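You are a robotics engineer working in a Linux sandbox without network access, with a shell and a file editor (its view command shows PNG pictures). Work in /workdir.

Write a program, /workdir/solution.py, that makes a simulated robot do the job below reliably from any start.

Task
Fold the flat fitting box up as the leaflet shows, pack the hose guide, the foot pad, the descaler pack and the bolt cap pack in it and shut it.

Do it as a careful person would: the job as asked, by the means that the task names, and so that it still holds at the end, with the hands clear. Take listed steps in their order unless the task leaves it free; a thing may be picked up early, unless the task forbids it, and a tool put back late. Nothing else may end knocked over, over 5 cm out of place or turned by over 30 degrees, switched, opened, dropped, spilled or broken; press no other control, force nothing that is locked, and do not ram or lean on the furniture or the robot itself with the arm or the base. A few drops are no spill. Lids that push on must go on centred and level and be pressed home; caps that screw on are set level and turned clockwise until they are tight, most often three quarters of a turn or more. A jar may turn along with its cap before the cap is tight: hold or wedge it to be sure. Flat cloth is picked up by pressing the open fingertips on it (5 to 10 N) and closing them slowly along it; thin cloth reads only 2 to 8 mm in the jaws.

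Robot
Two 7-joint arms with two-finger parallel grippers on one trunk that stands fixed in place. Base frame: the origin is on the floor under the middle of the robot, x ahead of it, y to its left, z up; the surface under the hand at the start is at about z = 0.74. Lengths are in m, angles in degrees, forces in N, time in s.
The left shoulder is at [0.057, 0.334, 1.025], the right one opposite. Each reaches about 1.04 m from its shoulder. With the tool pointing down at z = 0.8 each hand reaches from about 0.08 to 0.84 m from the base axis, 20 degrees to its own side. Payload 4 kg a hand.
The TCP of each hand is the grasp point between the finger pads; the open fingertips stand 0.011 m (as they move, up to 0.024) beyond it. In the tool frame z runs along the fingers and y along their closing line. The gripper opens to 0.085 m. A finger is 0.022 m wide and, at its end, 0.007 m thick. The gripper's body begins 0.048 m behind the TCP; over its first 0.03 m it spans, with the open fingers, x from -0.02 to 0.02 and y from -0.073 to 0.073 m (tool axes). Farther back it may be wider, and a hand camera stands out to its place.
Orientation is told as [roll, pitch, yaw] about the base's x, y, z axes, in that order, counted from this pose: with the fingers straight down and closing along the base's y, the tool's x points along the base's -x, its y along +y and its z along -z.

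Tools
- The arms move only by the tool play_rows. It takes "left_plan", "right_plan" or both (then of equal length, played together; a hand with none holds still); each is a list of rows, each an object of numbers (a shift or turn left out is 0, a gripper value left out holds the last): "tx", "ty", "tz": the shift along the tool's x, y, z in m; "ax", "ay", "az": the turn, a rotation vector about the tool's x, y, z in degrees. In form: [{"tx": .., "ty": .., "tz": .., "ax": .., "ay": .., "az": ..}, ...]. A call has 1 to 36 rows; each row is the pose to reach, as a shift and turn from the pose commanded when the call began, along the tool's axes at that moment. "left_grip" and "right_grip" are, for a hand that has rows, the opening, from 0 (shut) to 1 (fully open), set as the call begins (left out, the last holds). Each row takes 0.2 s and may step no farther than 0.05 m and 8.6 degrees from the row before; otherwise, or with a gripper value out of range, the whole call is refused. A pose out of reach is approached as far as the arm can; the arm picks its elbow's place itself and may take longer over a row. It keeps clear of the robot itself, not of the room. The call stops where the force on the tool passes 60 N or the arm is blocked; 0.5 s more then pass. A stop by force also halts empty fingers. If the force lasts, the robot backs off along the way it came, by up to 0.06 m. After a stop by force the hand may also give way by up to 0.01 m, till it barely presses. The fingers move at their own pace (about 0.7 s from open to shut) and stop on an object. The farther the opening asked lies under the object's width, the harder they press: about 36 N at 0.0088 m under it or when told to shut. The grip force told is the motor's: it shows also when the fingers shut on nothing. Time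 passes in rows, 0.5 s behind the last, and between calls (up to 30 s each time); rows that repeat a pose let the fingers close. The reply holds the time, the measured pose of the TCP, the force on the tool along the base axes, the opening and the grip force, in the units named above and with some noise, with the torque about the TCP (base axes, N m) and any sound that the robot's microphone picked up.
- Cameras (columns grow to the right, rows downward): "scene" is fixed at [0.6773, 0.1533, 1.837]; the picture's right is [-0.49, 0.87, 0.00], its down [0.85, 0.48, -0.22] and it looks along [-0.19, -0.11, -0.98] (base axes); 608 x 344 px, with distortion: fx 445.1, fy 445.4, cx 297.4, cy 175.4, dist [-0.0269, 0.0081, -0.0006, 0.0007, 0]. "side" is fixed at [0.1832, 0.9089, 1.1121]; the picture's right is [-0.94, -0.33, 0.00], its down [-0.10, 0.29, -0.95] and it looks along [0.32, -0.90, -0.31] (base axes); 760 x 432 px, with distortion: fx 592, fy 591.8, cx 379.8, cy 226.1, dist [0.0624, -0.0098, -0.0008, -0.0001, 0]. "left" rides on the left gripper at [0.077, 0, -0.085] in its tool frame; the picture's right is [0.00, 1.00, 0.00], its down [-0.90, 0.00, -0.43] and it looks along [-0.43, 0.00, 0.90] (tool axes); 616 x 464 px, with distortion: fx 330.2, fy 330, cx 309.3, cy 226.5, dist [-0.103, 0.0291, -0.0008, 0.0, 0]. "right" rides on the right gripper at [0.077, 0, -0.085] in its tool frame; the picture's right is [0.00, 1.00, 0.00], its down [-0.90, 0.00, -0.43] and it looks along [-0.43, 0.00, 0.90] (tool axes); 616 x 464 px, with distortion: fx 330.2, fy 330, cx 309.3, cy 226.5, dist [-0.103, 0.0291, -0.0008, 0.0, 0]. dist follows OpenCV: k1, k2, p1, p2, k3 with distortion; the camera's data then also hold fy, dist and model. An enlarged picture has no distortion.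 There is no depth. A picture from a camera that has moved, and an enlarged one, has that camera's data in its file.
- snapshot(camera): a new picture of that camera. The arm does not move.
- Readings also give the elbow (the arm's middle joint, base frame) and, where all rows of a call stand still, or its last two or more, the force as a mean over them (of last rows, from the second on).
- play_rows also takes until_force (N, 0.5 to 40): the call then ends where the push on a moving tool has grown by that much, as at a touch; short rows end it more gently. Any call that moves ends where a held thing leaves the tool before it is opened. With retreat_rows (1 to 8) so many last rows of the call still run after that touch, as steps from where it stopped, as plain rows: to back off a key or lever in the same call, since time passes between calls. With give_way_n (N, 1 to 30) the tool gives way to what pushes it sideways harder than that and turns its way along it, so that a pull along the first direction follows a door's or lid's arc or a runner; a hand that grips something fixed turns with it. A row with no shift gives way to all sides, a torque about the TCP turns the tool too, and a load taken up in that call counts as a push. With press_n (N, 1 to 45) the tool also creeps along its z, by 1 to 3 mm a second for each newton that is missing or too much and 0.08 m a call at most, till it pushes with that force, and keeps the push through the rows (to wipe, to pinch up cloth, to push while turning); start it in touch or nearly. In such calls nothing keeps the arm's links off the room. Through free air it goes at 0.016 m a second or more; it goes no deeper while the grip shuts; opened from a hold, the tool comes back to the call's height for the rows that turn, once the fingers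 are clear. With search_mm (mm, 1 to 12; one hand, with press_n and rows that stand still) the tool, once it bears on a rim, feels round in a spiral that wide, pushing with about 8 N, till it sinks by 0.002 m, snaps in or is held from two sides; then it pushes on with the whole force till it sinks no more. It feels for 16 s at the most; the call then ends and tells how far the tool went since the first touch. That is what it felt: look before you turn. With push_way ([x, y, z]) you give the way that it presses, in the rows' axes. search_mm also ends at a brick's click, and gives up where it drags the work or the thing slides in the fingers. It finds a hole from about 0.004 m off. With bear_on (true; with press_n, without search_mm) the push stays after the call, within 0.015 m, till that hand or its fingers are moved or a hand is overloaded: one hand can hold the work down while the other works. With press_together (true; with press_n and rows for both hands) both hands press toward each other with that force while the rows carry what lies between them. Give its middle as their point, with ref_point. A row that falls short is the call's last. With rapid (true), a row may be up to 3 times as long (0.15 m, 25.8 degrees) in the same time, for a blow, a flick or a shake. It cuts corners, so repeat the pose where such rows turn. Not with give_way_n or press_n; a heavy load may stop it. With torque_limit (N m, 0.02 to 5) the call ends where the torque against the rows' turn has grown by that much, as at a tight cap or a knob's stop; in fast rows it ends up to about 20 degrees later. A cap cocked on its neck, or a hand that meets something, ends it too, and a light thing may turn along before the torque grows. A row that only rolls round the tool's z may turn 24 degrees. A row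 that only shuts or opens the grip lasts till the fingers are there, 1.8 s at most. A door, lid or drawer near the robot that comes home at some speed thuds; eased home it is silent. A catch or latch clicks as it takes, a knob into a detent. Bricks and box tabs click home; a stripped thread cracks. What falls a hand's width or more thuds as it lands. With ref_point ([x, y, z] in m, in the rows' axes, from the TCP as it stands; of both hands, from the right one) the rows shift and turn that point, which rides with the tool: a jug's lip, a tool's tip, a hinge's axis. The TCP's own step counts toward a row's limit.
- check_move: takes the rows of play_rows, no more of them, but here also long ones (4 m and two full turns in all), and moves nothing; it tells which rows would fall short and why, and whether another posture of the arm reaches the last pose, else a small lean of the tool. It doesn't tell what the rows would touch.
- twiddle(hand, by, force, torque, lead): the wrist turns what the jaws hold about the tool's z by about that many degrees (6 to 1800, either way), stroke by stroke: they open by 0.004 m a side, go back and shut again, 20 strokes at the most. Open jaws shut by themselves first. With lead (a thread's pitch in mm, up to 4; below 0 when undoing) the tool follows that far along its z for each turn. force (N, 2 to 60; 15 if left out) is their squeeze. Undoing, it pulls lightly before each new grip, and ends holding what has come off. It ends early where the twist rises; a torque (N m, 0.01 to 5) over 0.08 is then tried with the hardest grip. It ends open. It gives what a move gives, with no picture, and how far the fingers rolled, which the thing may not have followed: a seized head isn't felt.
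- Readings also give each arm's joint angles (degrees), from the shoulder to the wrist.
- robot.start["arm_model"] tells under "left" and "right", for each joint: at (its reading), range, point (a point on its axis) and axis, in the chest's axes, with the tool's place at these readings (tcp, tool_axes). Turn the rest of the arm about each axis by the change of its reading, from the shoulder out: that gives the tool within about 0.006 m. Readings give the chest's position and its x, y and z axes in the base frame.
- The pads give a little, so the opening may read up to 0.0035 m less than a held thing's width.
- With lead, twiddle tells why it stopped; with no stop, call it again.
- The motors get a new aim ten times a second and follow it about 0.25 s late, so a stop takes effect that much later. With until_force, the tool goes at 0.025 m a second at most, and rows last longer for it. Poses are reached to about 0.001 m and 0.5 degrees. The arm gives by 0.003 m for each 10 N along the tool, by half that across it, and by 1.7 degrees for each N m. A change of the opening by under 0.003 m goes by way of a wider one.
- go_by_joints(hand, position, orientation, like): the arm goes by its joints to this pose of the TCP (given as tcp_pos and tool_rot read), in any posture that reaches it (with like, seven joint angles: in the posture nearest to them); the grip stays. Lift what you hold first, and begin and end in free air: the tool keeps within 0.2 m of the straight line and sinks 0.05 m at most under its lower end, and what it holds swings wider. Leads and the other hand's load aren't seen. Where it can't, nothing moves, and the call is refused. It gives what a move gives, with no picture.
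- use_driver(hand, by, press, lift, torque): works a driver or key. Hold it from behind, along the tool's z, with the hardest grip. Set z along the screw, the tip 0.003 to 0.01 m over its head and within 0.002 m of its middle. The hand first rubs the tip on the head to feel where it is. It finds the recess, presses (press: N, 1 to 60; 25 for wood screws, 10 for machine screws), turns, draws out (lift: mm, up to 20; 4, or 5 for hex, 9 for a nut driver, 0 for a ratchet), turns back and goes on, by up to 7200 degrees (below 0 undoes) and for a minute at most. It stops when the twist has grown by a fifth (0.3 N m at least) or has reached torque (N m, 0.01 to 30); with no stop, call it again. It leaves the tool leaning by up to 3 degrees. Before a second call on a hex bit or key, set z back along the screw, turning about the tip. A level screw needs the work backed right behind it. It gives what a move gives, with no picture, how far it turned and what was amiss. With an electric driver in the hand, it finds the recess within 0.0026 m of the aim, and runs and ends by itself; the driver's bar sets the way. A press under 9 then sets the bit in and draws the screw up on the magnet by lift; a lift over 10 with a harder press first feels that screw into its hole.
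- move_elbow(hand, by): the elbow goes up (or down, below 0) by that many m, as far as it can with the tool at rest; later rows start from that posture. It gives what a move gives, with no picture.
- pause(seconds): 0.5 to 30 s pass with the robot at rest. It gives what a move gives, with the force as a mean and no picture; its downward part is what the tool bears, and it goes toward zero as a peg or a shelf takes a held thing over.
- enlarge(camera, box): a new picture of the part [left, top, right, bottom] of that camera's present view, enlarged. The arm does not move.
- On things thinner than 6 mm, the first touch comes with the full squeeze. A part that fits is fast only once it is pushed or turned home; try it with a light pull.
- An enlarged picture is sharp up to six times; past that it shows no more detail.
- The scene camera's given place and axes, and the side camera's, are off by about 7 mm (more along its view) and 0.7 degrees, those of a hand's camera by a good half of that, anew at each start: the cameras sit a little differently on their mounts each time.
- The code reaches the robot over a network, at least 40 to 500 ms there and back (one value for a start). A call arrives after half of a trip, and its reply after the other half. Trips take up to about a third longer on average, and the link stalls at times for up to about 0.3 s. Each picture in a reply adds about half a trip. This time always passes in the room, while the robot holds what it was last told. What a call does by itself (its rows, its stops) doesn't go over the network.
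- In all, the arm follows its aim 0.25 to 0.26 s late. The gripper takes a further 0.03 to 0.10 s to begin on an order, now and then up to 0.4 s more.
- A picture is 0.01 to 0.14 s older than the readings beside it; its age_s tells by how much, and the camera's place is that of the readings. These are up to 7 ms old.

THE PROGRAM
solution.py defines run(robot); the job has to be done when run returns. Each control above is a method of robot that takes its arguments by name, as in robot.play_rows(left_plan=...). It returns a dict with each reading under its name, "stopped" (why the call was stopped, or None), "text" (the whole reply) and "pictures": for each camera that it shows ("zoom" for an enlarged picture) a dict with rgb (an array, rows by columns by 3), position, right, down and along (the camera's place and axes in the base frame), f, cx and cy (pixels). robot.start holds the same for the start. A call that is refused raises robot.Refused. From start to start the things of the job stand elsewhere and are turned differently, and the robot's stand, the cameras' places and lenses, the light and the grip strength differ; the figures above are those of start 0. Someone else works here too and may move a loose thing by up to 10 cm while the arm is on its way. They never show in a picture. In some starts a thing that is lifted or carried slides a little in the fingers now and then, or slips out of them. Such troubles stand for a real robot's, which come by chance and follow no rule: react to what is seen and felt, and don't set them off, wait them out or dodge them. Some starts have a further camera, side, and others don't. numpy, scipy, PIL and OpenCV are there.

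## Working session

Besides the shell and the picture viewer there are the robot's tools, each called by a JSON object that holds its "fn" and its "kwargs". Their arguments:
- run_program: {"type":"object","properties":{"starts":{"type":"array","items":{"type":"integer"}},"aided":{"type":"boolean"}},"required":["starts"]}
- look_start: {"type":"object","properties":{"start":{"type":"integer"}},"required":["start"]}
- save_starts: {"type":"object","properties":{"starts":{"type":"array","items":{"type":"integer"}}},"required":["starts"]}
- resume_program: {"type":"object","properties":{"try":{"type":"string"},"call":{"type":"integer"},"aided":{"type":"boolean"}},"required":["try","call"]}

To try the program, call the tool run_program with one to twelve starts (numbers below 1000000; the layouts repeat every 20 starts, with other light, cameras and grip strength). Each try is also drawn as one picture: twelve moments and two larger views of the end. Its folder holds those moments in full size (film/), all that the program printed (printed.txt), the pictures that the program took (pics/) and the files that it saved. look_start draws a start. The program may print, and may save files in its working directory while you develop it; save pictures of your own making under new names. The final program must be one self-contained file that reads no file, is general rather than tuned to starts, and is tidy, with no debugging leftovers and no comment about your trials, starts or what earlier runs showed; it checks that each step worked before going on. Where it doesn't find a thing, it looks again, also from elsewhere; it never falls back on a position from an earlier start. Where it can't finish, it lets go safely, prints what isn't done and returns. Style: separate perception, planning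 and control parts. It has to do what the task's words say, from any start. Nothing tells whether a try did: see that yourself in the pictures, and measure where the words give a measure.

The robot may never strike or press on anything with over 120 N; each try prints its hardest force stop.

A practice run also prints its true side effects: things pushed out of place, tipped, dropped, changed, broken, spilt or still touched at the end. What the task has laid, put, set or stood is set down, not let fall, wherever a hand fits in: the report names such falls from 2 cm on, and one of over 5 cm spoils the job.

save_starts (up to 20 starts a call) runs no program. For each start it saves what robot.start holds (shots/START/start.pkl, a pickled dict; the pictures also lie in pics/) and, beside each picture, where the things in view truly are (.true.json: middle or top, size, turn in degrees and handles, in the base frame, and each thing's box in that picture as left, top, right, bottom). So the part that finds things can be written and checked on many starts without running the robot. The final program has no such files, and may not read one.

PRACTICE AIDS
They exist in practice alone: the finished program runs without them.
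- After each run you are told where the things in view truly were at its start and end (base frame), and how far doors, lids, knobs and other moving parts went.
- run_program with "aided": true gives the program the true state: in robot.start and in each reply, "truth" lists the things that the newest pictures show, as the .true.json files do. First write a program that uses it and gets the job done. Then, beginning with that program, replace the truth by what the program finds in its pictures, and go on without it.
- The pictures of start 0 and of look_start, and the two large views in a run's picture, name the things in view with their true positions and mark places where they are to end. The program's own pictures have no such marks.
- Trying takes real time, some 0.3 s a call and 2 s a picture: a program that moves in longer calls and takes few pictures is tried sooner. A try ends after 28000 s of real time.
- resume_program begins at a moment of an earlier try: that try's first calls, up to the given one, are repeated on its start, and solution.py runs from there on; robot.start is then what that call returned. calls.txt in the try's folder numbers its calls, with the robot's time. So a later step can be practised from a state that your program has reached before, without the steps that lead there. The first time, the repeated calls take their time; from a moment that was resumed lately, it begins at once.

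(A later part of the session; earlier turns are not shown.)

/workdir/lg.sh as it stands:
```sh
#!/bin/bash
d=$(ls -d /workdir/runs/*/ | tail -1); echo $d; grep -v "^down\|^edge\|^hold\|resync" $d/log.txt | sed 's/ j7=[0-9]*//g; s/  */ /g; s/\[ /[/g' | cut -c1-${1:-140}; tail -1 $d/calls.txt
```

View /workdir/pics/m2.png

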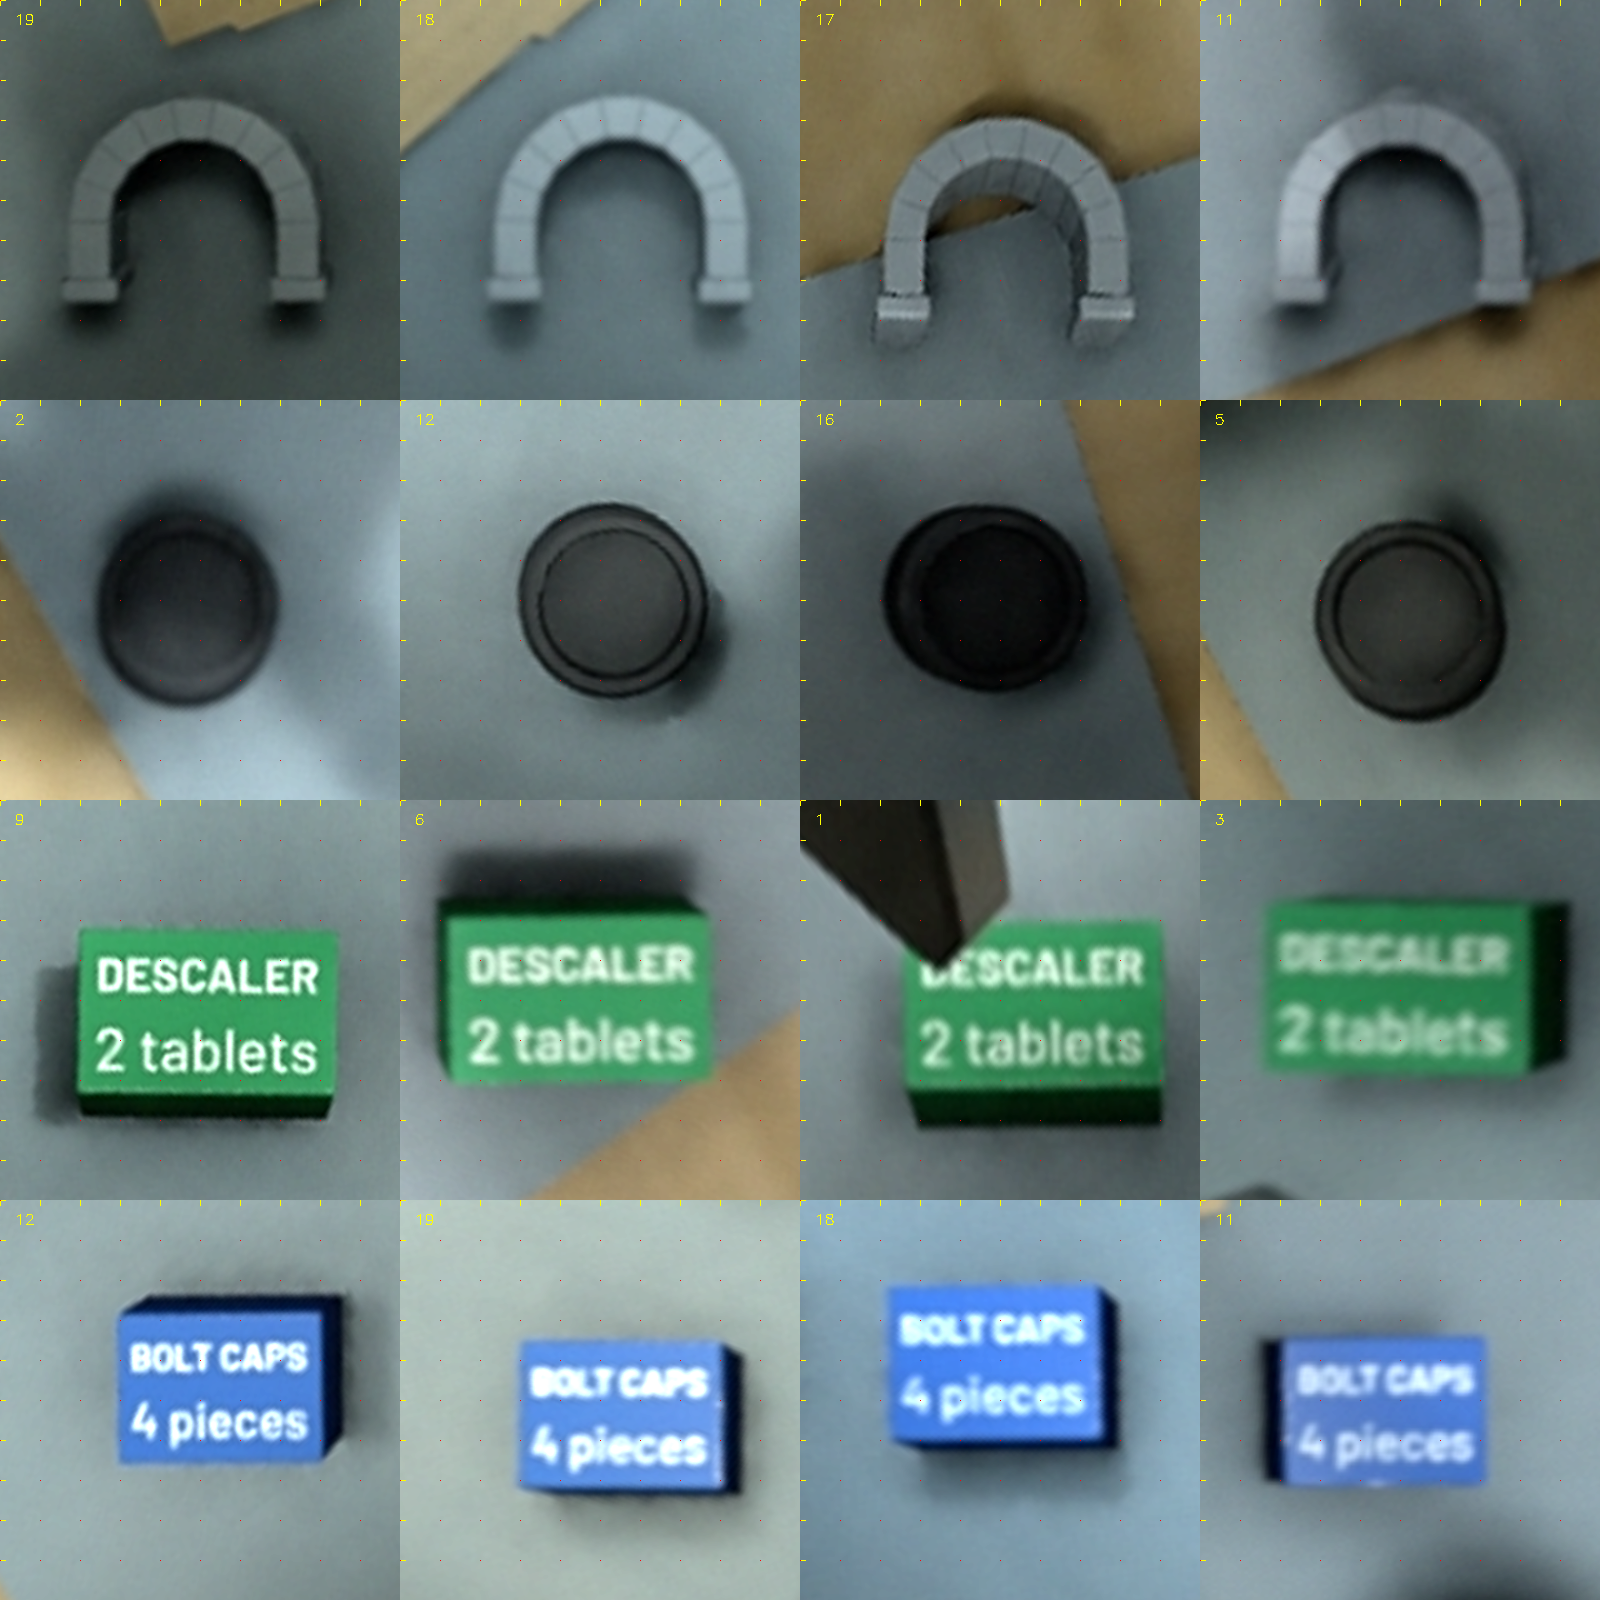

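```bash
mkdir -p /workdir/src && cd /workdir/src && df -h /workdir | tail -1
cat > a_geometry.py <<'E'
"""Folds the flat fitting box, packs four parts into it and shuts it.

Lengths are in mm, angles in degrees, forces in N. The box frame has its origin under the
middle of the box's floor; u points away from the robot, v toward the front wall, z up.

Parts of this file: geometry, the things of the job, perception, planning, control, the job.
"""
import re
from collections import namedtuple

import cv2
import numpy as np
from scipy.spatial.transform import Rotation

# ======================================================================== geometry

LEFT, RIGHT = 'left', 'right'
HANDS = (LEFT, RIGHT)
X, Y, Z = np.eye(3)
TOOL_DOWN = np.diag([-1.0, 1.0, -1.0])
OPEN = 85.0


class Trouble(Exception):
    """A step did not have the effect that it should have."""


def vec(*values):
    return np.array(values, float)


def sin(angle):
    return np.sin(np.radians(angle))


def cos(angle):
    return np.cos(np.radians(angle))


def bearing(y, x):
    return np.degrees(np.arctan2(y, x))


def length(vector, **options):
    return np.linalg.norm(vector, **options)


def wrapped(angle, lowest=-180.0, period=360.0):
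    return (angle - lowest) % period + lowest


def turn(rotation_vector):
    return cv2.Rodrigues(np.radians(np.asarray(rotation_vector, float)))[0]


def frame(rotation, origin):
    matrix = np.eye(4)
    matrix[:3, :3], matrix[:3, 3] = rotation, origin
    return matrix


def turn_about(point, rotation_vector):
    rotation = turn(rotation_vector)
    return frame(rotation, point - rotation @ point)


def carry(matrix, points):
    return np.asarray(points, float) @ matrix[:3, :3].T + matrix[:3, 3]


def gap(a, b):
    """Distance and angle between two frames."""
    cosine = (np.trace(a[:3, :3].T @ b[:3, :3]) - 1) / 2
    return length(a[:3, 3] - b[:3, 3]), np.degrees(np.arccos(np.clip(cosine, -1, 1)))


def tip(opening=0.0, side=0):
    """The end of a pad's face (side 1 or -1), or the middle between both, in the tool frame."""
    return vec(0, side * opening / 2, np.sqrt(57.5 ** 2 - (opening / 2 - 5.7) ** 2) - 33.7)


def tip_ball(opening, side):
    """The middle of the 7 mm thick end of one finger, in the tool frame."""
    return tip(opening, side) + vec(0, side * 3.5, -3.5)


class Aim:
    """A pose of the tool: where one of its points is, its yaw, and which way its top leans."""

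    def __init__(self, place, yaw, lean=(0, 0), point=None):
        self.place, self.yaw, self.lean = np.array(place, float), float(yaw), vec(*lean[:2], 0)
        self.point = tip() if point is None else np.array(point, float)
        self.axes = turn(vec(-self.lean[1], self.lean[0], 0)) @ turn(Z * self.yaw) @ TOOL_DOWN
        self.frame = frame(self.axes, self.place - self.axes @ self.point)

    @staticmethod
    def of(tool, near_yaw, point):
        up = -tool[:3, 2]
        aside = length(up[:2])
        lean = vec(up[0], up[1], 0) / max(aside, 1e-9) * bearing(aside, up[2])
        level = turn(np.cross(Z, lean)).T @ tool[:3, :3] @ TOOL_DOWN
        yaw = wrapped(bearing(level[1, 0], level[0, 0]), near_yaw - 180)
        return Aim(carry(tool, point), yaw, lean, point)

    def plus(self, shift):
        return Aim(self.place + shift, self.yaw, self.lean, self.point)

    def toward(self, other, share):
        place = carry(self.frame, other.point)
        return Aim(place + (other.place - place) * share, self.yaw + (other.yaw - self.yaw) * share,
                   self.lean + (other.lean - self.lean) * share, other.point)

E
cat > b_things.py <<'E'

# ======================================================================== the things of the job

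CARD = 3.0
FAR, NEAR = 1, -1
END = {FAR: 'far', NEAR: 'near'}

Panel = namedtuple('Panel', 'parent hinge out reach outline')


def _panels():
    """The blank's panels as they lie flat, each after the panel that it hangs on."""
    def mirrored(half):
        return half + [(-u, v) for u, v in reversed(half)]

    def panel(parent, hinge, out, reach, outline):
        return Panel(parent, vec(*hinge, CARD / 2), out, reach, np.array(outline, float))

    panels = {
        'floor': panel(None, (0, 0), Y, 0, mirrored([(89, -81.5), (89, 81.5)])),
        'front': panel('floor', (0, 81.5), Y, 53, mirrored([(90, 81.5), (90, 134.5)])),
        'ridge': panel('front', (0, 134.5), Y, 6.9, mirrored([(88, 134.5), (88, 141.4)])),
        'inner': panel('ridge', (0, 141.4), Y, 50.1, mirrored(
            [(86, 141.4), (83, 191.5), (65, 191.5), (65, 194.5), (31, 194.5), (31, 191.5)])),
        'back': panel('floor', (0, -81.5), -Y, 53.1, mirrored([(89, -81.5), (89, -134.6)])),
        'lid': panel('back', (0, -134.6), -Y, 153, mirrored([(85, -134.6), (85, -287.6)])),
        'flap': panel('lid', (0, -287.6), -Y, 45.4, mirrored([(80, -287.6), (68, -333)])),
    }
    side = [(89, -79), (142, -79), (142, 79), (89, 79)]
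    ear = [(91.5, 78), (140, 78), (140, 118), (130, 138), (91.5, 138)]
    wing = [(84.5, -142), (93.5, -143.6), (101.5, -149.6), (111.5, -159.6), (120.5, -174.6),
            (129.5, -191), (129.5, -264), (84.5, -281)]
    for su, end in END.items():
        panels[f'{end} side'] = panel('floor', (su * 89, 0), su * X, 53, [(su * u, v) for u, v in side])
        panels[f'{end} wing'] = panel('lid', (su * 84.5, 0), su * X, 45, [(su * u, v) for u, v in wing])
        for sv, which in ((1, 'front'), (-1, 'back')):
            panels[f'{end} {which} ear'] = panel(f'{end} side', (0, sv * 78), sv * Y, 60,
                                                 [(su * u, sv * v) for u, v in ear])
    return panels


PANELS = _panels()


class Box:
    """Where the box stands and how far each of its panels is folded."""

    def __init__(self, centre, yaw, folds=None):
        self.centre, self.yaw = np.array(centre, float), float(yaw)
        self.folds = dict(folds or dict.fromkeys(PANELS, 0.0))
        self.axes = turn(Z * self.yaw)

    def world(self, points):
        return self.centre + np.asarray(points, float) @ self.axes.T

    def local(self, points):
        return (points - self.centre) @ self.axes

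    def aim(self, place, yaw, lean=(0, 0), point=None):
        return Aim(self.world(place), self.yaw + yaw, self.axes @ vec(*lean[:2], 0), point)

    def folded(self, folds):
        return Box(self.centre, self.yaw, {**self.folds, **folds})

    def frames(self):
        """For each panel, the frame that takes it from the flat blank to its place in the room."""
        frames = {None: frame(self.axes, self.centre)}
        for name, panel in PANELS.items():
            axis = vec(panel.out[1], -panel.out[0], 0)
            frames[name] = frames[panel.parent] @ turn_about(panel.hinge, axis * self.folds[name])
        return frames


PART_HEIGHT = 17.0

# A part is gripped at `grip`, across its `width`, along the direction `across` of its own frame.
Part = namedtuple('Part', 'hand outline grip across width slot')
Spot = namedtuple('Spot', 'centre yaw')


def _arc(radius, first, last, count, centre_y=0.0):
    return [(radius * cos(a), centre_y + radius * sin(a)) for a in np.linspace(first, last, count)]


def _oblong(long, wide):
    return np.array([(long, -wide), (long, wide), (-long, wide), (-long, -wide)]) / 2


def _horseshoe():
    foot = [(-31, -20.5), (-32.6, -20.5), (-32.6, -25.5), (-19.2, -25.5), (-19.2, -20.5), (-20.6, -20.5)]
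    return np.array(_arc(31, 0, 180, 10, -5.5) + foot + _arc(20.6, 180, 0, 10, -5.5)
                    + [(-x, y) for x, y in reversed(foot)])


PARTS = {
    'hose guide': Part(LEFT, _horseshoe(), vec(0, -5.5, 0), 0, 62, (27, 30)),
    'foot pad': Part(LEFT, np.array(_arc(23.5, 0, 345, 24)), vec(0, 0, 0), None, 47, (32, -34)),
    'descaler pack': Part(RIGHT, _oblong(66, 42), vec(0, 0, 0), 90, 42, (-37, -32)),
    'bolt cap pack': Part(RIGHT, _oblong(52, 38), vec(0, 0, 0), 90, 38, (-39, 34)),
}


def placed(outline, spot):
    """The corners of an outline that lies at a spot."""
    return spot.centre + np.c_[outline, np.zeros(len(outline))] @ turn(Z * spot.yaw).T

E
cat > e_control.py <<'E'

# ======================================================================== control

GIVE = 0.62     # mm that an arm gives for each newton at the fingertips


class Rig:
    """Moves the arms along lists of aims and keeps track of their readings."""

    def __init__(self, robot):
        self.robot = robot
        self.tool, self.force, self.opening, self.joints, self.elbow = {}, {}, {}, {}, {}
        self.heard = ''
        self.read(robot.start)
        self.aim = {hand: Aim.of(self.tool[hand], 0, tip()) for hand in HANDS}

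    def read(self, reply, use_mean=True):
        for hand in HANDS:
            rotation = Rotation.from_euler('xyz', reply[f'{hand}_tool_rot'], degrees=True).as_matrix()
            self.tool[hand] = frame(rotation @ TOOL_DOWN, 1000 * np.array(reply[f'{hand}_tcp_pos']))
            mean = reply.get(f'{hand}_mean force') if use_mean else None
            self.force[hand] = np.array(reply[f'{hand}_wrist_force'] if mean is None else mean)
            self.opening[hand] = 1000 * reply[f'{hand}_gripper_width']
            self.joints[hand] = np.array(reply[f'{hand}_joint angles'])
            self.elbow[hand] = 1000 * np.array(reply[f'{hand}_elbow'])
        self.heard += ' '.join(re.findall(r'heard:.*', reply['text']))
        return reply

    def where(self, hand, point=None):
        """The measured place of a point of the tool; by default, of the one last aimed with."""
        return carry(self.tool[hand], self.aim[hand].point if point is None else point)

    def here(self, hand):
        return Aim.of(self.tool[hand], self.aim[hand].yaw, self.aim[hand].point)

    def _unloaded(self, hand):
        """Where the tool would be without the load on it, which is where it is told to be."""
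        load = self.force[hand]
        return self.here(hand).plus(-GIVE * load * (length(load) > 2))

    def pause(self, seconds):
        self.read(self.robot.pause(seconds=seconds))

    def take_posture(self, hand, aim, joints):
        orientation = Rotation.from_matrix(aim.axes @ TOOL_DOWN).as_euler('xyz', degrees=True)
        try:
            self.read(self.robot.go_by_joints(hand=hand, position=list(aim.frame[:3, 3] / 1000),
                                              orientation=list(orientation), like=list(joints)))
        except self.robot.Refused:
            return False
        self.aim[hand] = Aim.of(self.tool[hand], aim.yaw, tip())
        return True

    def move(self, paths, step=45, grip=None, rest=0, way=None, **options):
        """Takes each hand along its aims. Tells why it stopped early, or None."""
        rows = self._rows(paths, step, rest)
        grip = grip or {}
        while any(rows.values()):
            played, stopped = self._play({h: r[:36] for h, r in rows.items()}, grip, way, options)
            if stopped:
                return stopped
            rows, grip = {hand: aims[played:] for hand, aims in rows.items()}, {}
        if rest and not options:
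            for hand in paths:
                if length(self.force[hand]) < 1.5 and gap(self.aim[hand].frame, self.tool[hand])[0] > 2:
                    self.aim[hand] = self.here(hand)
        return None

    def go(self, paths, **options):
        """Like move, where nothing should stop the hands."""
        stopped = self.move(paths, **options)
        if stopped and 'left the tool' in stopped:
            options.pop('grip', None)
            stopped = self.move({hand: self._left_over[hand] for hand in paths}, **options)
        if stopped:
            raise Trouble(f'a move was stopped: {stopped}')

    def press(self, hand, way, force, rows=8, shift=0, **options):
        """Pushes along a direction of the room until the hand bears with that force."""
        self.move({hand: [self.aim[hand].plus(shift)] * rows}, way=way, press_n=force, **options)

    def _rows(self, paths, step, rest):
        paths = {hand: path if isinstance(path, list) else [path] for hand, path in paths.items()}
        legs = max(map(len, paths.values()))
        paths = {hand: [self.aim[hand]] + path + path[-1:] * (legs - len(path)) for hand, path in paths.items()}
        rows = {hand: [] for hand in paths}
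        for leg in range(legs):
            count = 1 + int(max(abs(path[leg].yaw - path[leg + 1].yaw) for path in paths.values()) / 90)
            while True:
                cut = {hand: [path[leg].toward(path[leg + 1], k / count) for k in range(count + 1)]
                       for hand, path in paths.items()}
                excess = max(max(np.divide(gap(a.frame, b.frame), (step, 8.3)))
                             for aims in cut.values() for a, b in zip(aims, aims[1:]))
                if excess <= 1.001:
                    break
                count = max(count + 1, int(count * excess))
            for hand in rows:
                rows[hand] += cut[hand][1:]
        return {hand: aims + aims[-1:] * rest for hand, aims in rows.items()}

    def _play(self, rows, grip, way, options):
        call = dict(options)
        for hand, aims in rows.items():
            back = np.linalg.inv(self.aim[hand].frame)
            call[f'{hand}_plan'] = [self._row(back @ aim.frame) for aim in aims]
            if hand in grip:
                call[f'{hand}_grip'] = float(np.clip(grip[hand] / OPEN, 0, 1))
            if way is not None:
                call['push_way'] = [float(value) for value in back[:3, :3] @ way]
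        stopped = self.read(self.robot.play_rows(**call), use_mean=way is None)['stopped']
        played = len(aims)
        named = re.search(r'row (\d+)', stopped or '')
        if named:
            played = min(played, int(named.group(1)))
        self._left_over = {hand: aims[played - 1:] for hand, aims in rows.items()}
        for hand, aims in rows.items():
            before, self.aim[hand] = ([self.aim[hand]] + aims)[played - 1:played + 1]
            self._follow_up(hand, before, stopped, way)
        return played, stopped

    def _follow_up(self, hand, before, stopped, way):
        """Works out the pose that the arm is now told to hold, since the next rows count from it."""
        aim, unloaded = self.aim[hand], self._unloaded(hand)
        if stopped and "on the row's line" in stopped:
            line = aim.frame[:3, 3] - before.frame[:3, 3]
            gone = unloaded.frame[:3, 3] - before.frame[:3, 3]
            self.aim[hand] = before.toward(aim, gone @ line / (line @ line) if line @ line > 1e-3 else 1)
        elif way is not None and not stopped:
            self.aim[hand] = aim.plus(way * ((unloaded.frame - aim.frame)[:3, 3] @ way))
        elif stopped or gap(aim.frame, unloaded.frame)[0] > 12:
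            self.aim[hand] = unloaded

    @staticmethod
    def _row(step):
        rotation = Rotation.from_matrix(step[:3, :3]).as_rotvec(degrees=True)
        return dict(zip(('tx', 'ty', 'tz', 'ax', 'ay', 'az'), map(float, [*step[:3, 3] / 1000, *rotation])))

E
grep -h "STOP" /workdir/runs/*/log.txt | cut -c1-200 | sed 's/[0-9.]\+/N/g' | sort | uniq -c | sort -rn | head; cat /workdir/dev/e2.py | head -40; grep -n "on(" /workdir/dev/*.py | head
```

```text
/dev/vda        252G  1.9G   80G   3% /
      4   STOP stopped in row N (left hand): the force on the tool passed its limit at N N (the readings are from after the stop); the commanded pose is now the mea
      3   STOP stopped in row N (left hand): the held thing left the tool; the commanded pose is now the measured one
      1   STOP stopped in row N (right hand): the force on the tool passed its limit at N N (the readings are from after the stop); the commanded pose is now the m
def run(robot):
    g=Rig(robot);g.setbox()
    r=g.go(left=g.T([0,40,60],roll=-25),right=g.T([0,-220,60]),lg=0,rg=0)
    r=g.go(left=g.T([0,40,7],roll=-25),step=0.02)
    g.bear('left',35);g.rep('bear')
    def probe(roll,pitch,w=0):
        T=g.T([0,-220,0],roll=roll,pitch=pitch,w=w)
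        pts=np.array([[sx*11,sy*(w/2+7),tiplen(w/1000)*1000] for sx in(-1,1) for sy in(-1,1)])/1000
        low=((T[:3,:3]@pts.T).T+T[:3,3])[:,2].min()
        g.go(right=g.by('right',[0,0,(0.752-low)*1000+20],T),rg=w)
        g.go(right=g.by('right',[0,0,-17]),step=0.01)
        g.go(right=[g.cmd['right']]*8,press_n=4,push_way=g.way('right',[0,0,-1]))
        T=g.meas['right'];low=((T[:3,:3]@pts.T).T+T[:3,3])[:,2].min()
        g.rep(f'{roll},{pitch},{w}: low {1000*(low-0.752):.2f}')
        if roll==pitch==0 and w==0:
            g.go(right=g.by('right',[0,-12,0]),step=0.001,press_n=5,push_way=g.way('right',[0,0,-1]));g.rep('slide');print(g.last['right_wrist_force'])
        g.go(right=g.by('right',[0,0,20]))
    for a in [(0,0),(0,-10),(0,-25),(0,-45),(10,0),(25,0),(45,0),(60,0),(70,0),(30,-30)]: probe(*a)
    for a in [(0,0,85),(20,0,85),(40,0,85),(0,0,50),(0,0,20)]: probe(*a)
/workdir/dev/ops.py:23:def tip_on(b,hinge,out,yaw,r,a,lean):
```

```bash
cd /workdir; ls dev runs/033_start0 runs/028_start0; grep -l "def on" -r . --include=*.py | head; for r in 028 029 030 031 032 033; do echo "== $r"; head -3 runs/${r}_start0/calls.txt | cut -c1-100; cut -c1-175 runs/${r}_start0/log.txt | sed 's/ j7=[0-9]*//g; s/  */ /g' | head -${N:-0}; done; cat dev/e3.py | head -40
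```

```text
dev:
e1.py
e2.py
e3.py
e3_ridge.py
e4.py
e5.py
e6.py
e7.py
lib.py
ops.py

runs/028_start0:
calls.txt
film
film.png
log.txt
pics
printed.txt
solution.py

runs/033_start0:
calls.txt
film
film.png
log.txt
pics
printed.txt
solution.py
./runs/028_start0/solution.py
./runs/025_start0/solution.py
./runs/030_start0/solution.py
== 028
1 3.0 s play_rows
2 4.0 s play_rows
3 5.4 s play_rows
== 029
1 3.0 s play_rows
2 4.0 s play_rows
3 5.4 s play_rows
== 030
1 3.0 s play_rows
2 4.0 s play_rows
3 5.4 s play_rows
== 031
1 3.0 s play_rows
2 4.0 s play_rows
3 5.4 s play_rows
== 032
1 3.0 s play_rows
2 4.0 s play_rows
3 5.4 s play_rows
== 033
1 3.0 s play_rows
2 4.0 s play_rows
3 5.4 s play_rows
def run(robot):
    g=Rig(robot);g.snap('side');b=g.setbox();g.angles('start')
    lk=lambda t:(g.rep(t),g.look(t,(0,80,40),130))
    U=52
    C=lambda v,z,w:b.aim([U,v,z],0,Y*0,tip(w))
    g.go({L:C(78,25,9)},grip={L:0},hold=5);lk('w0')
    g.press(L,-Z,35,rows=8,bear_on=True);lk('Lpress')
    let_go(g,R,100);lk('free')
    v=g.point(L)[1]-1
    D=lambda z:b.aim([-52,v,z],0,-X*20)
    g.go({R:[b.aim([-70,0,110],0,-X*20-Y*10),D(100),D(68)]},hold=2);lk('over')
    for n in(15,25,35,45):
        g.press(R,-Z,n,rows=6);lk(f'p{n}')
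    g.go({R:g.cmd[R].plus(Z*60)},hold=1)
    g.go({L:g.cmd[L].plus(Z*18)},hold=1);g.resync(L);lk('up')
    g.go({L:g.cmd[L]},grip={L:30},hold=3);g.go({L:g.cmd[L]},hold=3);lk('open')
```

```bash
cd /workdir; cut -c1-175 runs/028_start0/log.txt | sed 's/ j7=[0-9]*//g; s/  */ /g; s/| r.*//' | head -60; echo; cut -c1-175 runs/033_start0/log.txt | sed 's/ j7=[0-9]*//g; s/  */ /g'
```

```text
 start Rbe=85 Lbe=85 Rside=89 Lside=87 Rfe=88 Lfe=85 box [0. 0. 1.] 0.0 0
 resync left [ 0.7 1.3 -1.6]
down t=168.7 | l [ 1.4 199.3 0.7] F[ 0.1 -0.8 3.1] w85 
edge t=171.7 | l [ 0.9 191.5 0.5] F[-1.6 12.7 3.8] w86 
lifted t=173.7 | l [ 0.6 180.3 33. ] F[ 0.3 12.9 5.5] w86 
 lifted Rbe=85 Lbe=85 Rside=89 inner=22 top=16 Rfe=88 Lfe=85 box [0. 0. 1.] 0.0 0
hooked t=175.2 | l [ 1.1 169.9 43.8] F[-3.1 12.5 10.4] w86 
90 t=177.6 | l [ 0.9 80.3 92.9] F[0.2 1.2 1.7] w85 
 90 Rbe=85 Lbe=85 Rside=89 Lside=87 inner=55 top=15 Lfe=86 front=58 box [ 1. -0.1 1. ] 0.0 0
 resync left [ 0.6 -1.5 1.5]
 free Rbe=85 Lbe=85 Rside=89 Lside=87 inner=27 top=4 Lfe=85 front=26 box [ 1. -0.1 1. ] 0.0 0
behind t=183.5 | l [ 0.7 165.5 56.5] F[-0. -0.2 0. ] w46 
 behind Rbe=85 Lbe=85 Rside=89 Lside=87 inner=28 top=4 Lfe=85 front=28 box [ 1. -0.1 1. ] 0.0 0
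88 t=185.7 | l [ 1. 65.7 94.3] F[-0.3 1. 0.5] w46 
 88 Rbe=85 Lbe=85 Rside=89 inner=39 top=9 Rfe=89 Lfe=89 front=83 box [ 1. -0.1 1. ] 0.0 0
90,145 t=187.0 | l [ 1.6 51.9 86.2] F[0. 0.5 1.7] w46 
 90,145 Rbe=85 Lbe=85 Rside=89 inner=45 top=11 Rfe=90 Lfe=90 front=90 box [ 1. -0.1 1. ] 0.0 0
88,165 t=188.3 | l [ 1.5 46.6 76.2] F[0.8 0.1 3.4] w46 
 88,165 Rbe=85 Lbe=85 Rside=89 inner=56 top=16 Rfe=90 Lfe=90 front=90 box [ 1. -0.1 1. ] 0.0 0
87,180 t=189.7 | l [ 1.7 44.8 67.1] F[ 1.3 -0.4 4.1] w47 
 87,180 Rbe=85 Lbe=85 Rside=89 inner=71 top=17 Rfe=90 Lfe=90 front=90 box [ 1. -0.1 1. ] 0.0 0
87,195 t=191.0 | l [ 1.5 45.2 56.3] F[1.6 0.1 3.4] w46 
 87,195 Rbe=85 Lbe=85 Rside=89 inner=90 top=17 Rfe=90 Lfe=90 front=90 box [ 1. -0.1 1. ] 0.0 0
88,210 t=192.3 | l [ 0.7 46.6 47.5] F[ 0.9 -0.3 3.5] w46 
 88,210 Rbe=85 Lbe=85 Rside=89 inner=105 top=16 Rfe=90 Lfe=90 front=90 box [ 1. -0.1 1. ] 0.0 0
89,222 t=193.7 | l [ 0.4 49.2 39.9] F[ 0.3 -0.4 3.8] w46 
 89,222 Rbe=85 Lbe=85 Rside=89 inner=118 top=15 Rfe=90 Lfe=90 front=89 box [ 1. -0.1 1. ] 0.0 0

 start top=35 inner=129 front=90 Rbe=85 Lbe=85 Lside=88 Rside=89 Rfe=90 box [0. 0. 1.] 0.0 0
w0 t=193.1 | l [53. 78.2 25.2] F[ 3.5 -1.8 1. ] w10 | r [ -3. -34. 3.7] F[-2.7 -2.6 38.8] w0
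 w0 top=54 inner=124 front=91 Rbe=85 Lbe=85 Lside=89 Rside=89 Rfe=90 box [0. 0. 1.] 0.0 0
Lpress t=195.4 | l [53.2 78.6 24.7] F[-6.4 6.2 34.7] w9 | r [ -2.9 -34. 3.7] F[-1.4 -2.7 38.2] w0
 Lpress top=60 inner=120 front=90 Rbe=85 Lbe=85 Lside=89 Rside=89 Rfe=90 box [0. 0. 1.] 0.0 0
 resync right [-7.7 -4.8 -3.7]
free t=199.1 | l [53.7 78.4 24.6] F[-7.2 6.4 35.7] w9 | r [ -8.5 -35.7 88.6] F[-0.1 -1. -0.9] w0
 free top=61 inner=119 front=90 Rbe=85 Lbe=85 Lside=89 Rside=89 Rfe=90 box [0. 0. 1.] 0.0 0
 resync right [ 2.1 0.7 -1.8]
over t=202.6 | l [54. 77.9 24.4] F[-7. 4.4 35.1] w9 | r [-49.8 78. 66.2] F[ 0.3 0. -0.2] w0
 over top=61 inner=119 front=90 Rbe=85 Lbe=85 Lside=89 Rside=89 Rfe=90 box [ 1. -0.1 1. ] 0.0 0
p15 t=204.5 | l [54.2 78. 24.3] F[-6.2 4.4 34.5] w9 | r [-50.1 79.2 61.7] F[-4. -3.1 14.4] w0
 p15 top=62 inner=117 front=90 Rbe=85 Lbe=85 Lside=89 Rside=89 Rfe=90 box [ 1. -0.1 2. ] 0.0 0
 >> heard: click, click
p25 t=206.4 | l [54.6 78.4 22.4] F[-6.3 6.3 34.1] w10 | r [-49.6 79.2 60.1] F[-6.4 -6.7 23.7] w0
 p25 top=80 inner=100 front=90 back=-1 Rbe=85 Lbe=85 Lside=89 Rside=89 Rfe=90 box [ 1. -0.1 3. ] 0.0 1
p35 t=208.4 | l [55. 78.6 22.1] F[-4.2 6.6 33.3] w10 | r [-49.1 79.8 59.9] F[-10.2 -9.7 36.2] w0
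 p35 top=83 inner=98 front=90 back=-1 Rbe=85 Lbe=85 Lside=89 Rside=89 Rfe=90 box [ 1. -0.1 3. ] 0.0 1
p45 t=210.3 | l [55.3 78.6 21.3] F[-4.5 7.1 33.1] w10 | r [-48.8 80.4 59.3] F[-10.6 -11.9 45.2] w0
 p45 top=88 inner=92 front=90 back=-1 Rbe=85 Lbe=85 Lside=89 Rside=89 Rfe=90 box [ 1. -0.1 4. ] -1.0 2
 resync right [-1.4 -0.6 -7.4]
up t=212.6 | l [54.8 77.8 21.1] F[1.3 0.6 3.5] w10 | r [-50.9 77.6 82.8] F[0.1 0.3 0.4] w0
 up top=89 inner=91 front=90 Rbe=85 Lbe=85 Lside=89 Rside=89 Rfe=90 box [ 1. -0.1 2. ] 0.0 0
 resync left [0.4 1. 3.6]
open t=217.1 | l [54. 78.5 22.2] F[ 0.1 0.1 -0. ] w30 | r [-50.8 77.6 82.9] F[ 0.1 -0. 0.1] w0
 open top=88 inner=91 front=90 Rbe=85 Lbe=85 Lside=89 Rside=89 Rfe=90 box [ 1. -0.1 1. ] 0.0 0
```

```bash
cd /workdir; for r in 028 029 030 031 032; do echo "### $r"; sed -n '/^def run/,$p' runs/${r}_start0/solution.py | cut -c1-200; done | head -70; cut -c1-175 runs/030_start0/log.txt | sed 's/ j7=[0-9]*//g; s/  */ /g; s/| r.*//; s/Rbe.*Lside=[0-9]* //' | head -40; cut -c1-175 runs/027_start0/log.txt | sed 's/ j7=[0-9]*//g; s/  */ /g' | head -36
```

```text
### 028
def run(robot):
    g=Rig(robot);g.snap('side');b=g.setbox();g.angles('start')
    lk=lambda t:(g.rep(t),g.look(t,(0,80,40),130))
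    lift_front(g)
    w=46
    B=lambda v,z,al,w=w:b.aim([0,v,z],0,Y*al,ball(w,-1))
    g.go({L:B(200,100,25)},grip={L:w},hold=4)
    g.go({L:[B(190,60,20),B(165,58,20)]},hold=2);lk('behind')
    def arc(cv,cz,r,a,al): return B(cv+r*cos(a)+5.5*sin(a),cz+r*sin(a)-5.5*cos(a),al)
    def on(f,d,al,r=38): return arc(81.5+53*cos(f)+6.9*cos(f+12),1.5+53*sin(f)+6.9*sin(f+12),r,d,al)
    g.go({L:[on(f,f+38,20) for f in(35,50,65,80,88)]},hold=2);lk('88')
    for f,d,al in((90,145,15),(88,165,10),(87,180,10),(87,195,8),(88,210,4),(89,222,0)):
        g.go({L:on(f,d,al)},hold=2);lk(f'{f},{d}')
### 029
def run(robot):
    g=Rig(robot);g.snap('side');b=g.setbox();g.angles('start')
    lk=lambda t:(g.rep(t),g.look(t,(0,80,40),110))
    B=lambda v,z,w:b.aim([0,v,z],0,Y*0,tip(w))
    for v,z,w in((76,30,46),(76,28,38),(76,26,31),(77,25,25),(77,24,19),(78,24,13),(78,24,0)):
        g.go({L:B(v,z,w)},grip={L:w},hold=4);lk(f'w{w}')
    for z in(20,16,12,8):
        g.go({L:B(78,z,0)},hold=2);lk(f'z{z}')
### 030
def run(robot):
    g=Rig(robot);g.snap('side');b=g.setbox();g.angles('start')
    lk=lambda t:(g.rep(t),g.look(t,(0,80,40),130))
    w=46;U=52
    B=lambda v,z,al,w=w:b.aim([U,v,z],0,Y*al+X*0,ball(w,-1))
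    g.go({L:B(200,100,25)},grip={L:w},hold=4)
    g.go({L:[B(190,60,20),B(165,58,20)]})
    def arc(cv,cz,r,a,al): return B(cv+r*cos(a)+5.5*sin(a),cz+r*sin(a)-5.5*cos(a),al)
    def on(f,d,al,r=38): return arc(81.5+53*cos(f)+6.9*cos(f+12),1.5+53*sin(f)+6.9*sin(f+12),r,d,al)
    g.go({L:[on(f,f+38,20) for f in(35,50,65,80,88)]+[on(*a) for a in((90,145,15),(88,165,10),(87,180,10),(87,195,8),(88,210,4),(89,222,0))]},hold=2);lk('rolled')
    C=lambda v,z,w:b.aim([U,v,z],0,Y*0,tip(w))
    for v,z,w in((75,28,34),(76,25,22),(77,24,12)):
        g.go({L:C(v,z,w)},grip={L:w},hold=3);lk(f'w{w}')
    let_go(g,R,100)
    D=lambda z:b.aim([-52,77,z],0,-X*20)
    g.go({R:[b.aim([-70,0,110],0,-X*20-Y*10),D(100),D(70)]},hold=2);lk('over')
    for n in(10,20,30,40):
        g.press(R,-Z,n,rows=6);lk(f'p{n}')
    g.go({R:D(100)},hold=1)
    g.go({L:C(77,24,30)},grip={L:30},hold=3);lk('open')
### 031
def run(robot):
    g=Rig(robot);g.snap('side');b=g.setbox();g.angles('start')
    lk=lambda t:(g.rep(t),g.look(t,(0,80,40),130))
    U=52
    C=lambda v,z,w:b.aim([U,v,z],0,Y*0,tip(w))
    g.go({L:C(73,24,20)},grip={L:20},hold=3);lk('w20')
    D=lambda z,v=76:b.aim([-52,v,z],0,-X*20-Y*0)
    let_go(g,R,100);g.go({R:[b.aim([-70,0,110],0,-X*20-Y*10),D(100),D(70)]},hold=2);lk('over')
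    way=b.R@vec(0,-0.2,-1);way/=np.linalg.norm(way)
    for n in(10,20,30,40):
        g.press(R,way,n,rows=6,bear_on=True);lk(f'p{n}')
    for v,w in((75,16),(76.5,12),(77.5,8),(77.5,0)):
        g.go({L:C(v,24,w)},grip={L:w},hold=3);lk(f'w{w}')
    g.go({R:D(100)},hold=1)
    g.go({L:C(77,24,30)},grip={L:30},hold=3);lk('open')
### 032
def run(robot):
    g=Rig(robot);g.snap('side');b=g.setbox();g.angles('start')
    lk=lambda t:(g.rep(t),g.look(t,(0,80,40),110))
    for k in range(7):
        g.go({L:g.cmd[L].plus(-Z*3)},hold=2);lk(f'k{k}')
        if np.linalg.norm(g.F[L])>54: break
    g.go({L:g.cmd[L].plus(Z*20)},hold=2);lk('up');g.resync(L)
    g.go({L:g.cmd[L]},grip={L:30},hold=3);g.go({L:g.cmd[L]},hold=3);lk('open')
 start inner=27 front=26 Lfe=85 box [0. 0. 1.] 0.0 0
rolled t=186.4 | l [52.5 47.7 40.6] F[-0.1 0.2 3.3] w46 
 rolled inner=116 front=90 Lfe=90 box [0. 0. 1.] 0.0 0
w34 t=188.0 | l [53.1 72.3 28. ] F[-0.2 -1.1 2.8] w35 
 w34 inner=130 front=90 Lfe=90 box [0. 0. 1.] 0.0 0
w22 t=189.5 | l [53.1 71. 25.6] F[ 0.5 -4.4 2.9] w24 
 w22 inner=133 front=90 Lfe=90 box [0. 0. 1.] 0.0 0
w12 t=191.0 | l [53.3 74.6 25.4] F[ 0.9 -2.8 4.6] w17 
 w12 inner=129 front=90 Lfe=90 box [0. 0. 1.] 0.0 0
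 resync right [-7.7 -4.8 -4.5]
over t=196.7 | l [53.1 76.2 24.2] F[-0.6 0.4 4.6] w14 
 over inner=125 front=90 Lfe=90 Rfe=90 box [0. 0. 2.] 0.0 0
p10 t=198.6 | l [53.1 76.6 24. ] F[0.1 1. 3.6] w14 
 p10 inner=124 front=90 Lfe=90 Rfe=90 box [0. 0. 2.] 0.0 1
p20 t=200.5 | l [53.3 77.2 23.7] F[1.6 1.9 2.8] w13 
 p20 inner=123 front=90 Lfe=90 Rfe=90 box [0. 0. 3.] 0.0 1
p30 t=202.4 | l [53.6 78.6 23.5] F[1.6 3.2 2.2] w13 
 p30 inner=122 front=90 Lfe=90 Rfe=90 box [0.1 1. 5. ] 0.0 3
p40 t=204.4 | l [54.1 80. 23.2] F[3.2 4. 2.3] w12 
 p40 inner=108 front=90 Lfe=90 Rfe=90 box [0.1 1. 6. ] -1.0 4
 STOP stopped in row 3 (left hand): the held thing left the tool; the commanded pose is now the measured one
open t=207.2 | l [52.2 75.6 22.7] F[ 0.3 -1. 1.5] w30 
 open inner=104 front=89 Lfe=90 Rfe=90 box [-0.1 -1. 1. ] 0.0 0
 resync right [-1.8 1.1 0.7]
hold t=7.6 | l [ 99.7 37.8 121.4] F[-0.2 -1. 0. ] w85 | r [ -1.1 -43.2 4.3] F[-10.3 -9.6 40.9] w0
down t=13.3 | l [148.4 34.9 0.3] F[-0.5 0.1 3.1] w86 | r [ -1. -43.2 4.4] F[-9.1 -7.1 39.7] w0
edge t=16.3 | l [141.1 36.6 1.1] F[12.4 0.3 1.2] w86 | r [ -1.2 -42.5 4.1] F[-8.5 -6.2 40.5] w0
lifted t=18.3 | l [108.4 36.8 49.2] F[5.8 1.7 4.7] w86 | r [ -1.2 -42.2 4.1] F[-9.9 -6.5 41.8] w0
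 lifted Lside=67 box [0.1 2. 1. ] 1.0 0
 sprung Lside=32 box [0.1 2. 1. ] 1.0 0
62 t=26.3 | l [119.5 34.5 38. ] F[ 2.8 -0.3 -0.8] w0 | r [ 0.2 -41.2 4.1] F[-7.4 -4.4 40. ] w0
 62 Lside=66 box [1.2 2.9 1. ] 1.0 0
cr134 t=29.1 | l [61.3 34.6 37.9] F[3.5 1.1 0.4] w0 | r [ 0.4 -41. 4.1] F[-5.7 -3.7 39.7] w0
 Lside=134 box [1.2 2.9 1. ] 1.0 0
cr139 t=30.2 | l [58.8 34.9 35. ] F[6.1 0.2 4. ] w0 | r [ 0.6 -41. 4.3] F[-6.5 -3.1 40.4] w0
 Lfe=-7 Lside=138 Lbe=-7 box [1.2 2.9 1. ] 1.0 0
cr145 t=31.3 | l [55.8 35. 31.4] F[ 8.5 -0.2 8.9] w0 | r [ 0.6 -41. 4.3] F[-6.3 -3. 39.1] w0
 Lfe=-19 Lside=144 Lbe=-19 box [1.2 2.9 1. ] 1.0 0
cr151 t=32.4 | l [52.8 34.8 27.9] F[ 7.3 0.6 15. ] w0 | r [ 0.6 -41. 4.3] F[-5.7 -2.6 39.8] w0
 Lfe=-37 Lside=150 Lbe=-37 box [1.2 2.9 1. ] 1.0 0
cr162 t=33.6 | l [49.3 34.8 20.1] F[ 2.7 2.4 19.4] w0 | r [ 0.6 -41. 4.3] F[-5.4 -3.6 39.7] w0
 Lfe=-77 Lside=161 Lbe=-77 box [1.2 2.9 1. ] 1.0 0
dwelt t=38.3 | l [49.4 34.9 20. ] F[ 2. 1.9 20.3] w0 | r [ 1. -40.9 4.3] F[-5.7 -3.4 40.7] w0
 held Lfe=-79 Lside=161 Lbe=-79 box [1.2 2.9 1. ] 1.0 0
 free Lfe=-43 Lside=94 Lbe=-43 box [2.2 2.9 1. ] 1.0 0
 resync right [-1. 0.4 -2.2]
hold t=55.4 | l [ 0.7 43.6 4.3] F[-10. 7.5 42.8] w0 | r [-99.8 -49.4 120.9] F[ 0. -0.8 0.6] w0
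 resync right [ 1.7 -0.5 1.5]
down t=61.0 | l [ 0.2 44.3 4.3] F[-9.5 6.6 41.7] w0 | r [-145.6 -35.2 0.5] F[ 0.2 -0.4 2.2] w85
edge t=64.0 | l [ 0.6 44.2 4.1] F[-8.3 6.1 41.6] w0 | r [-140.7 -35.2 0.3] F[-13.8 -3.3 8.1] w86
lifted t=66.0 | l [ 3.3 43.6 4.3] F[-4. 4.1 40.2] w0 | r [-107.2 -36.7 48.1] F[-7.3 -3.8 7.1] w86
 lifted Rside=64 Lfe=-43 Lside=94 box [ 4. -0.3 1. ] 1.0 0
 sprung Rside=30 Lfe=-43 Lside=94 box [ 4. -0.3 1. ] 1.0 0
62 t=73.7 | l [ 3.7 43.3 4.4] F[-3.1 3.6 39.6] w0 | r [-120.2 -34.6 36.5] F[-3.7 -0.7 1.6] w0
 62 Rside=60 Lfe=-43 Lside=94 box [ 4. -0.3 1. ] 1.0 0
cr133 t=76.4 | l [ 3.8 43.2 4.4] F[-4.2 4. 39.8] w0 | r [-64.5 -33.9 36.2] F[-3.5 0.3 0.9] w0
 Rside=127 Lfe=-43 Lside=94 box [ 4. -0.3 1. ] 1.0 0
cr142 t=77.5 | l [ 3.8 43.2 4.6] F[-2.8 4.6 38.7] w0 | r [-59.3 -33.9 31.5] F[-5.2 -1.9 4.4] w0
 Rfe=-3 Rside=136 Lfe=-43 Lside=94 Rbe=-3 box [ 4. -0.3 1. ] 1.0 0
```

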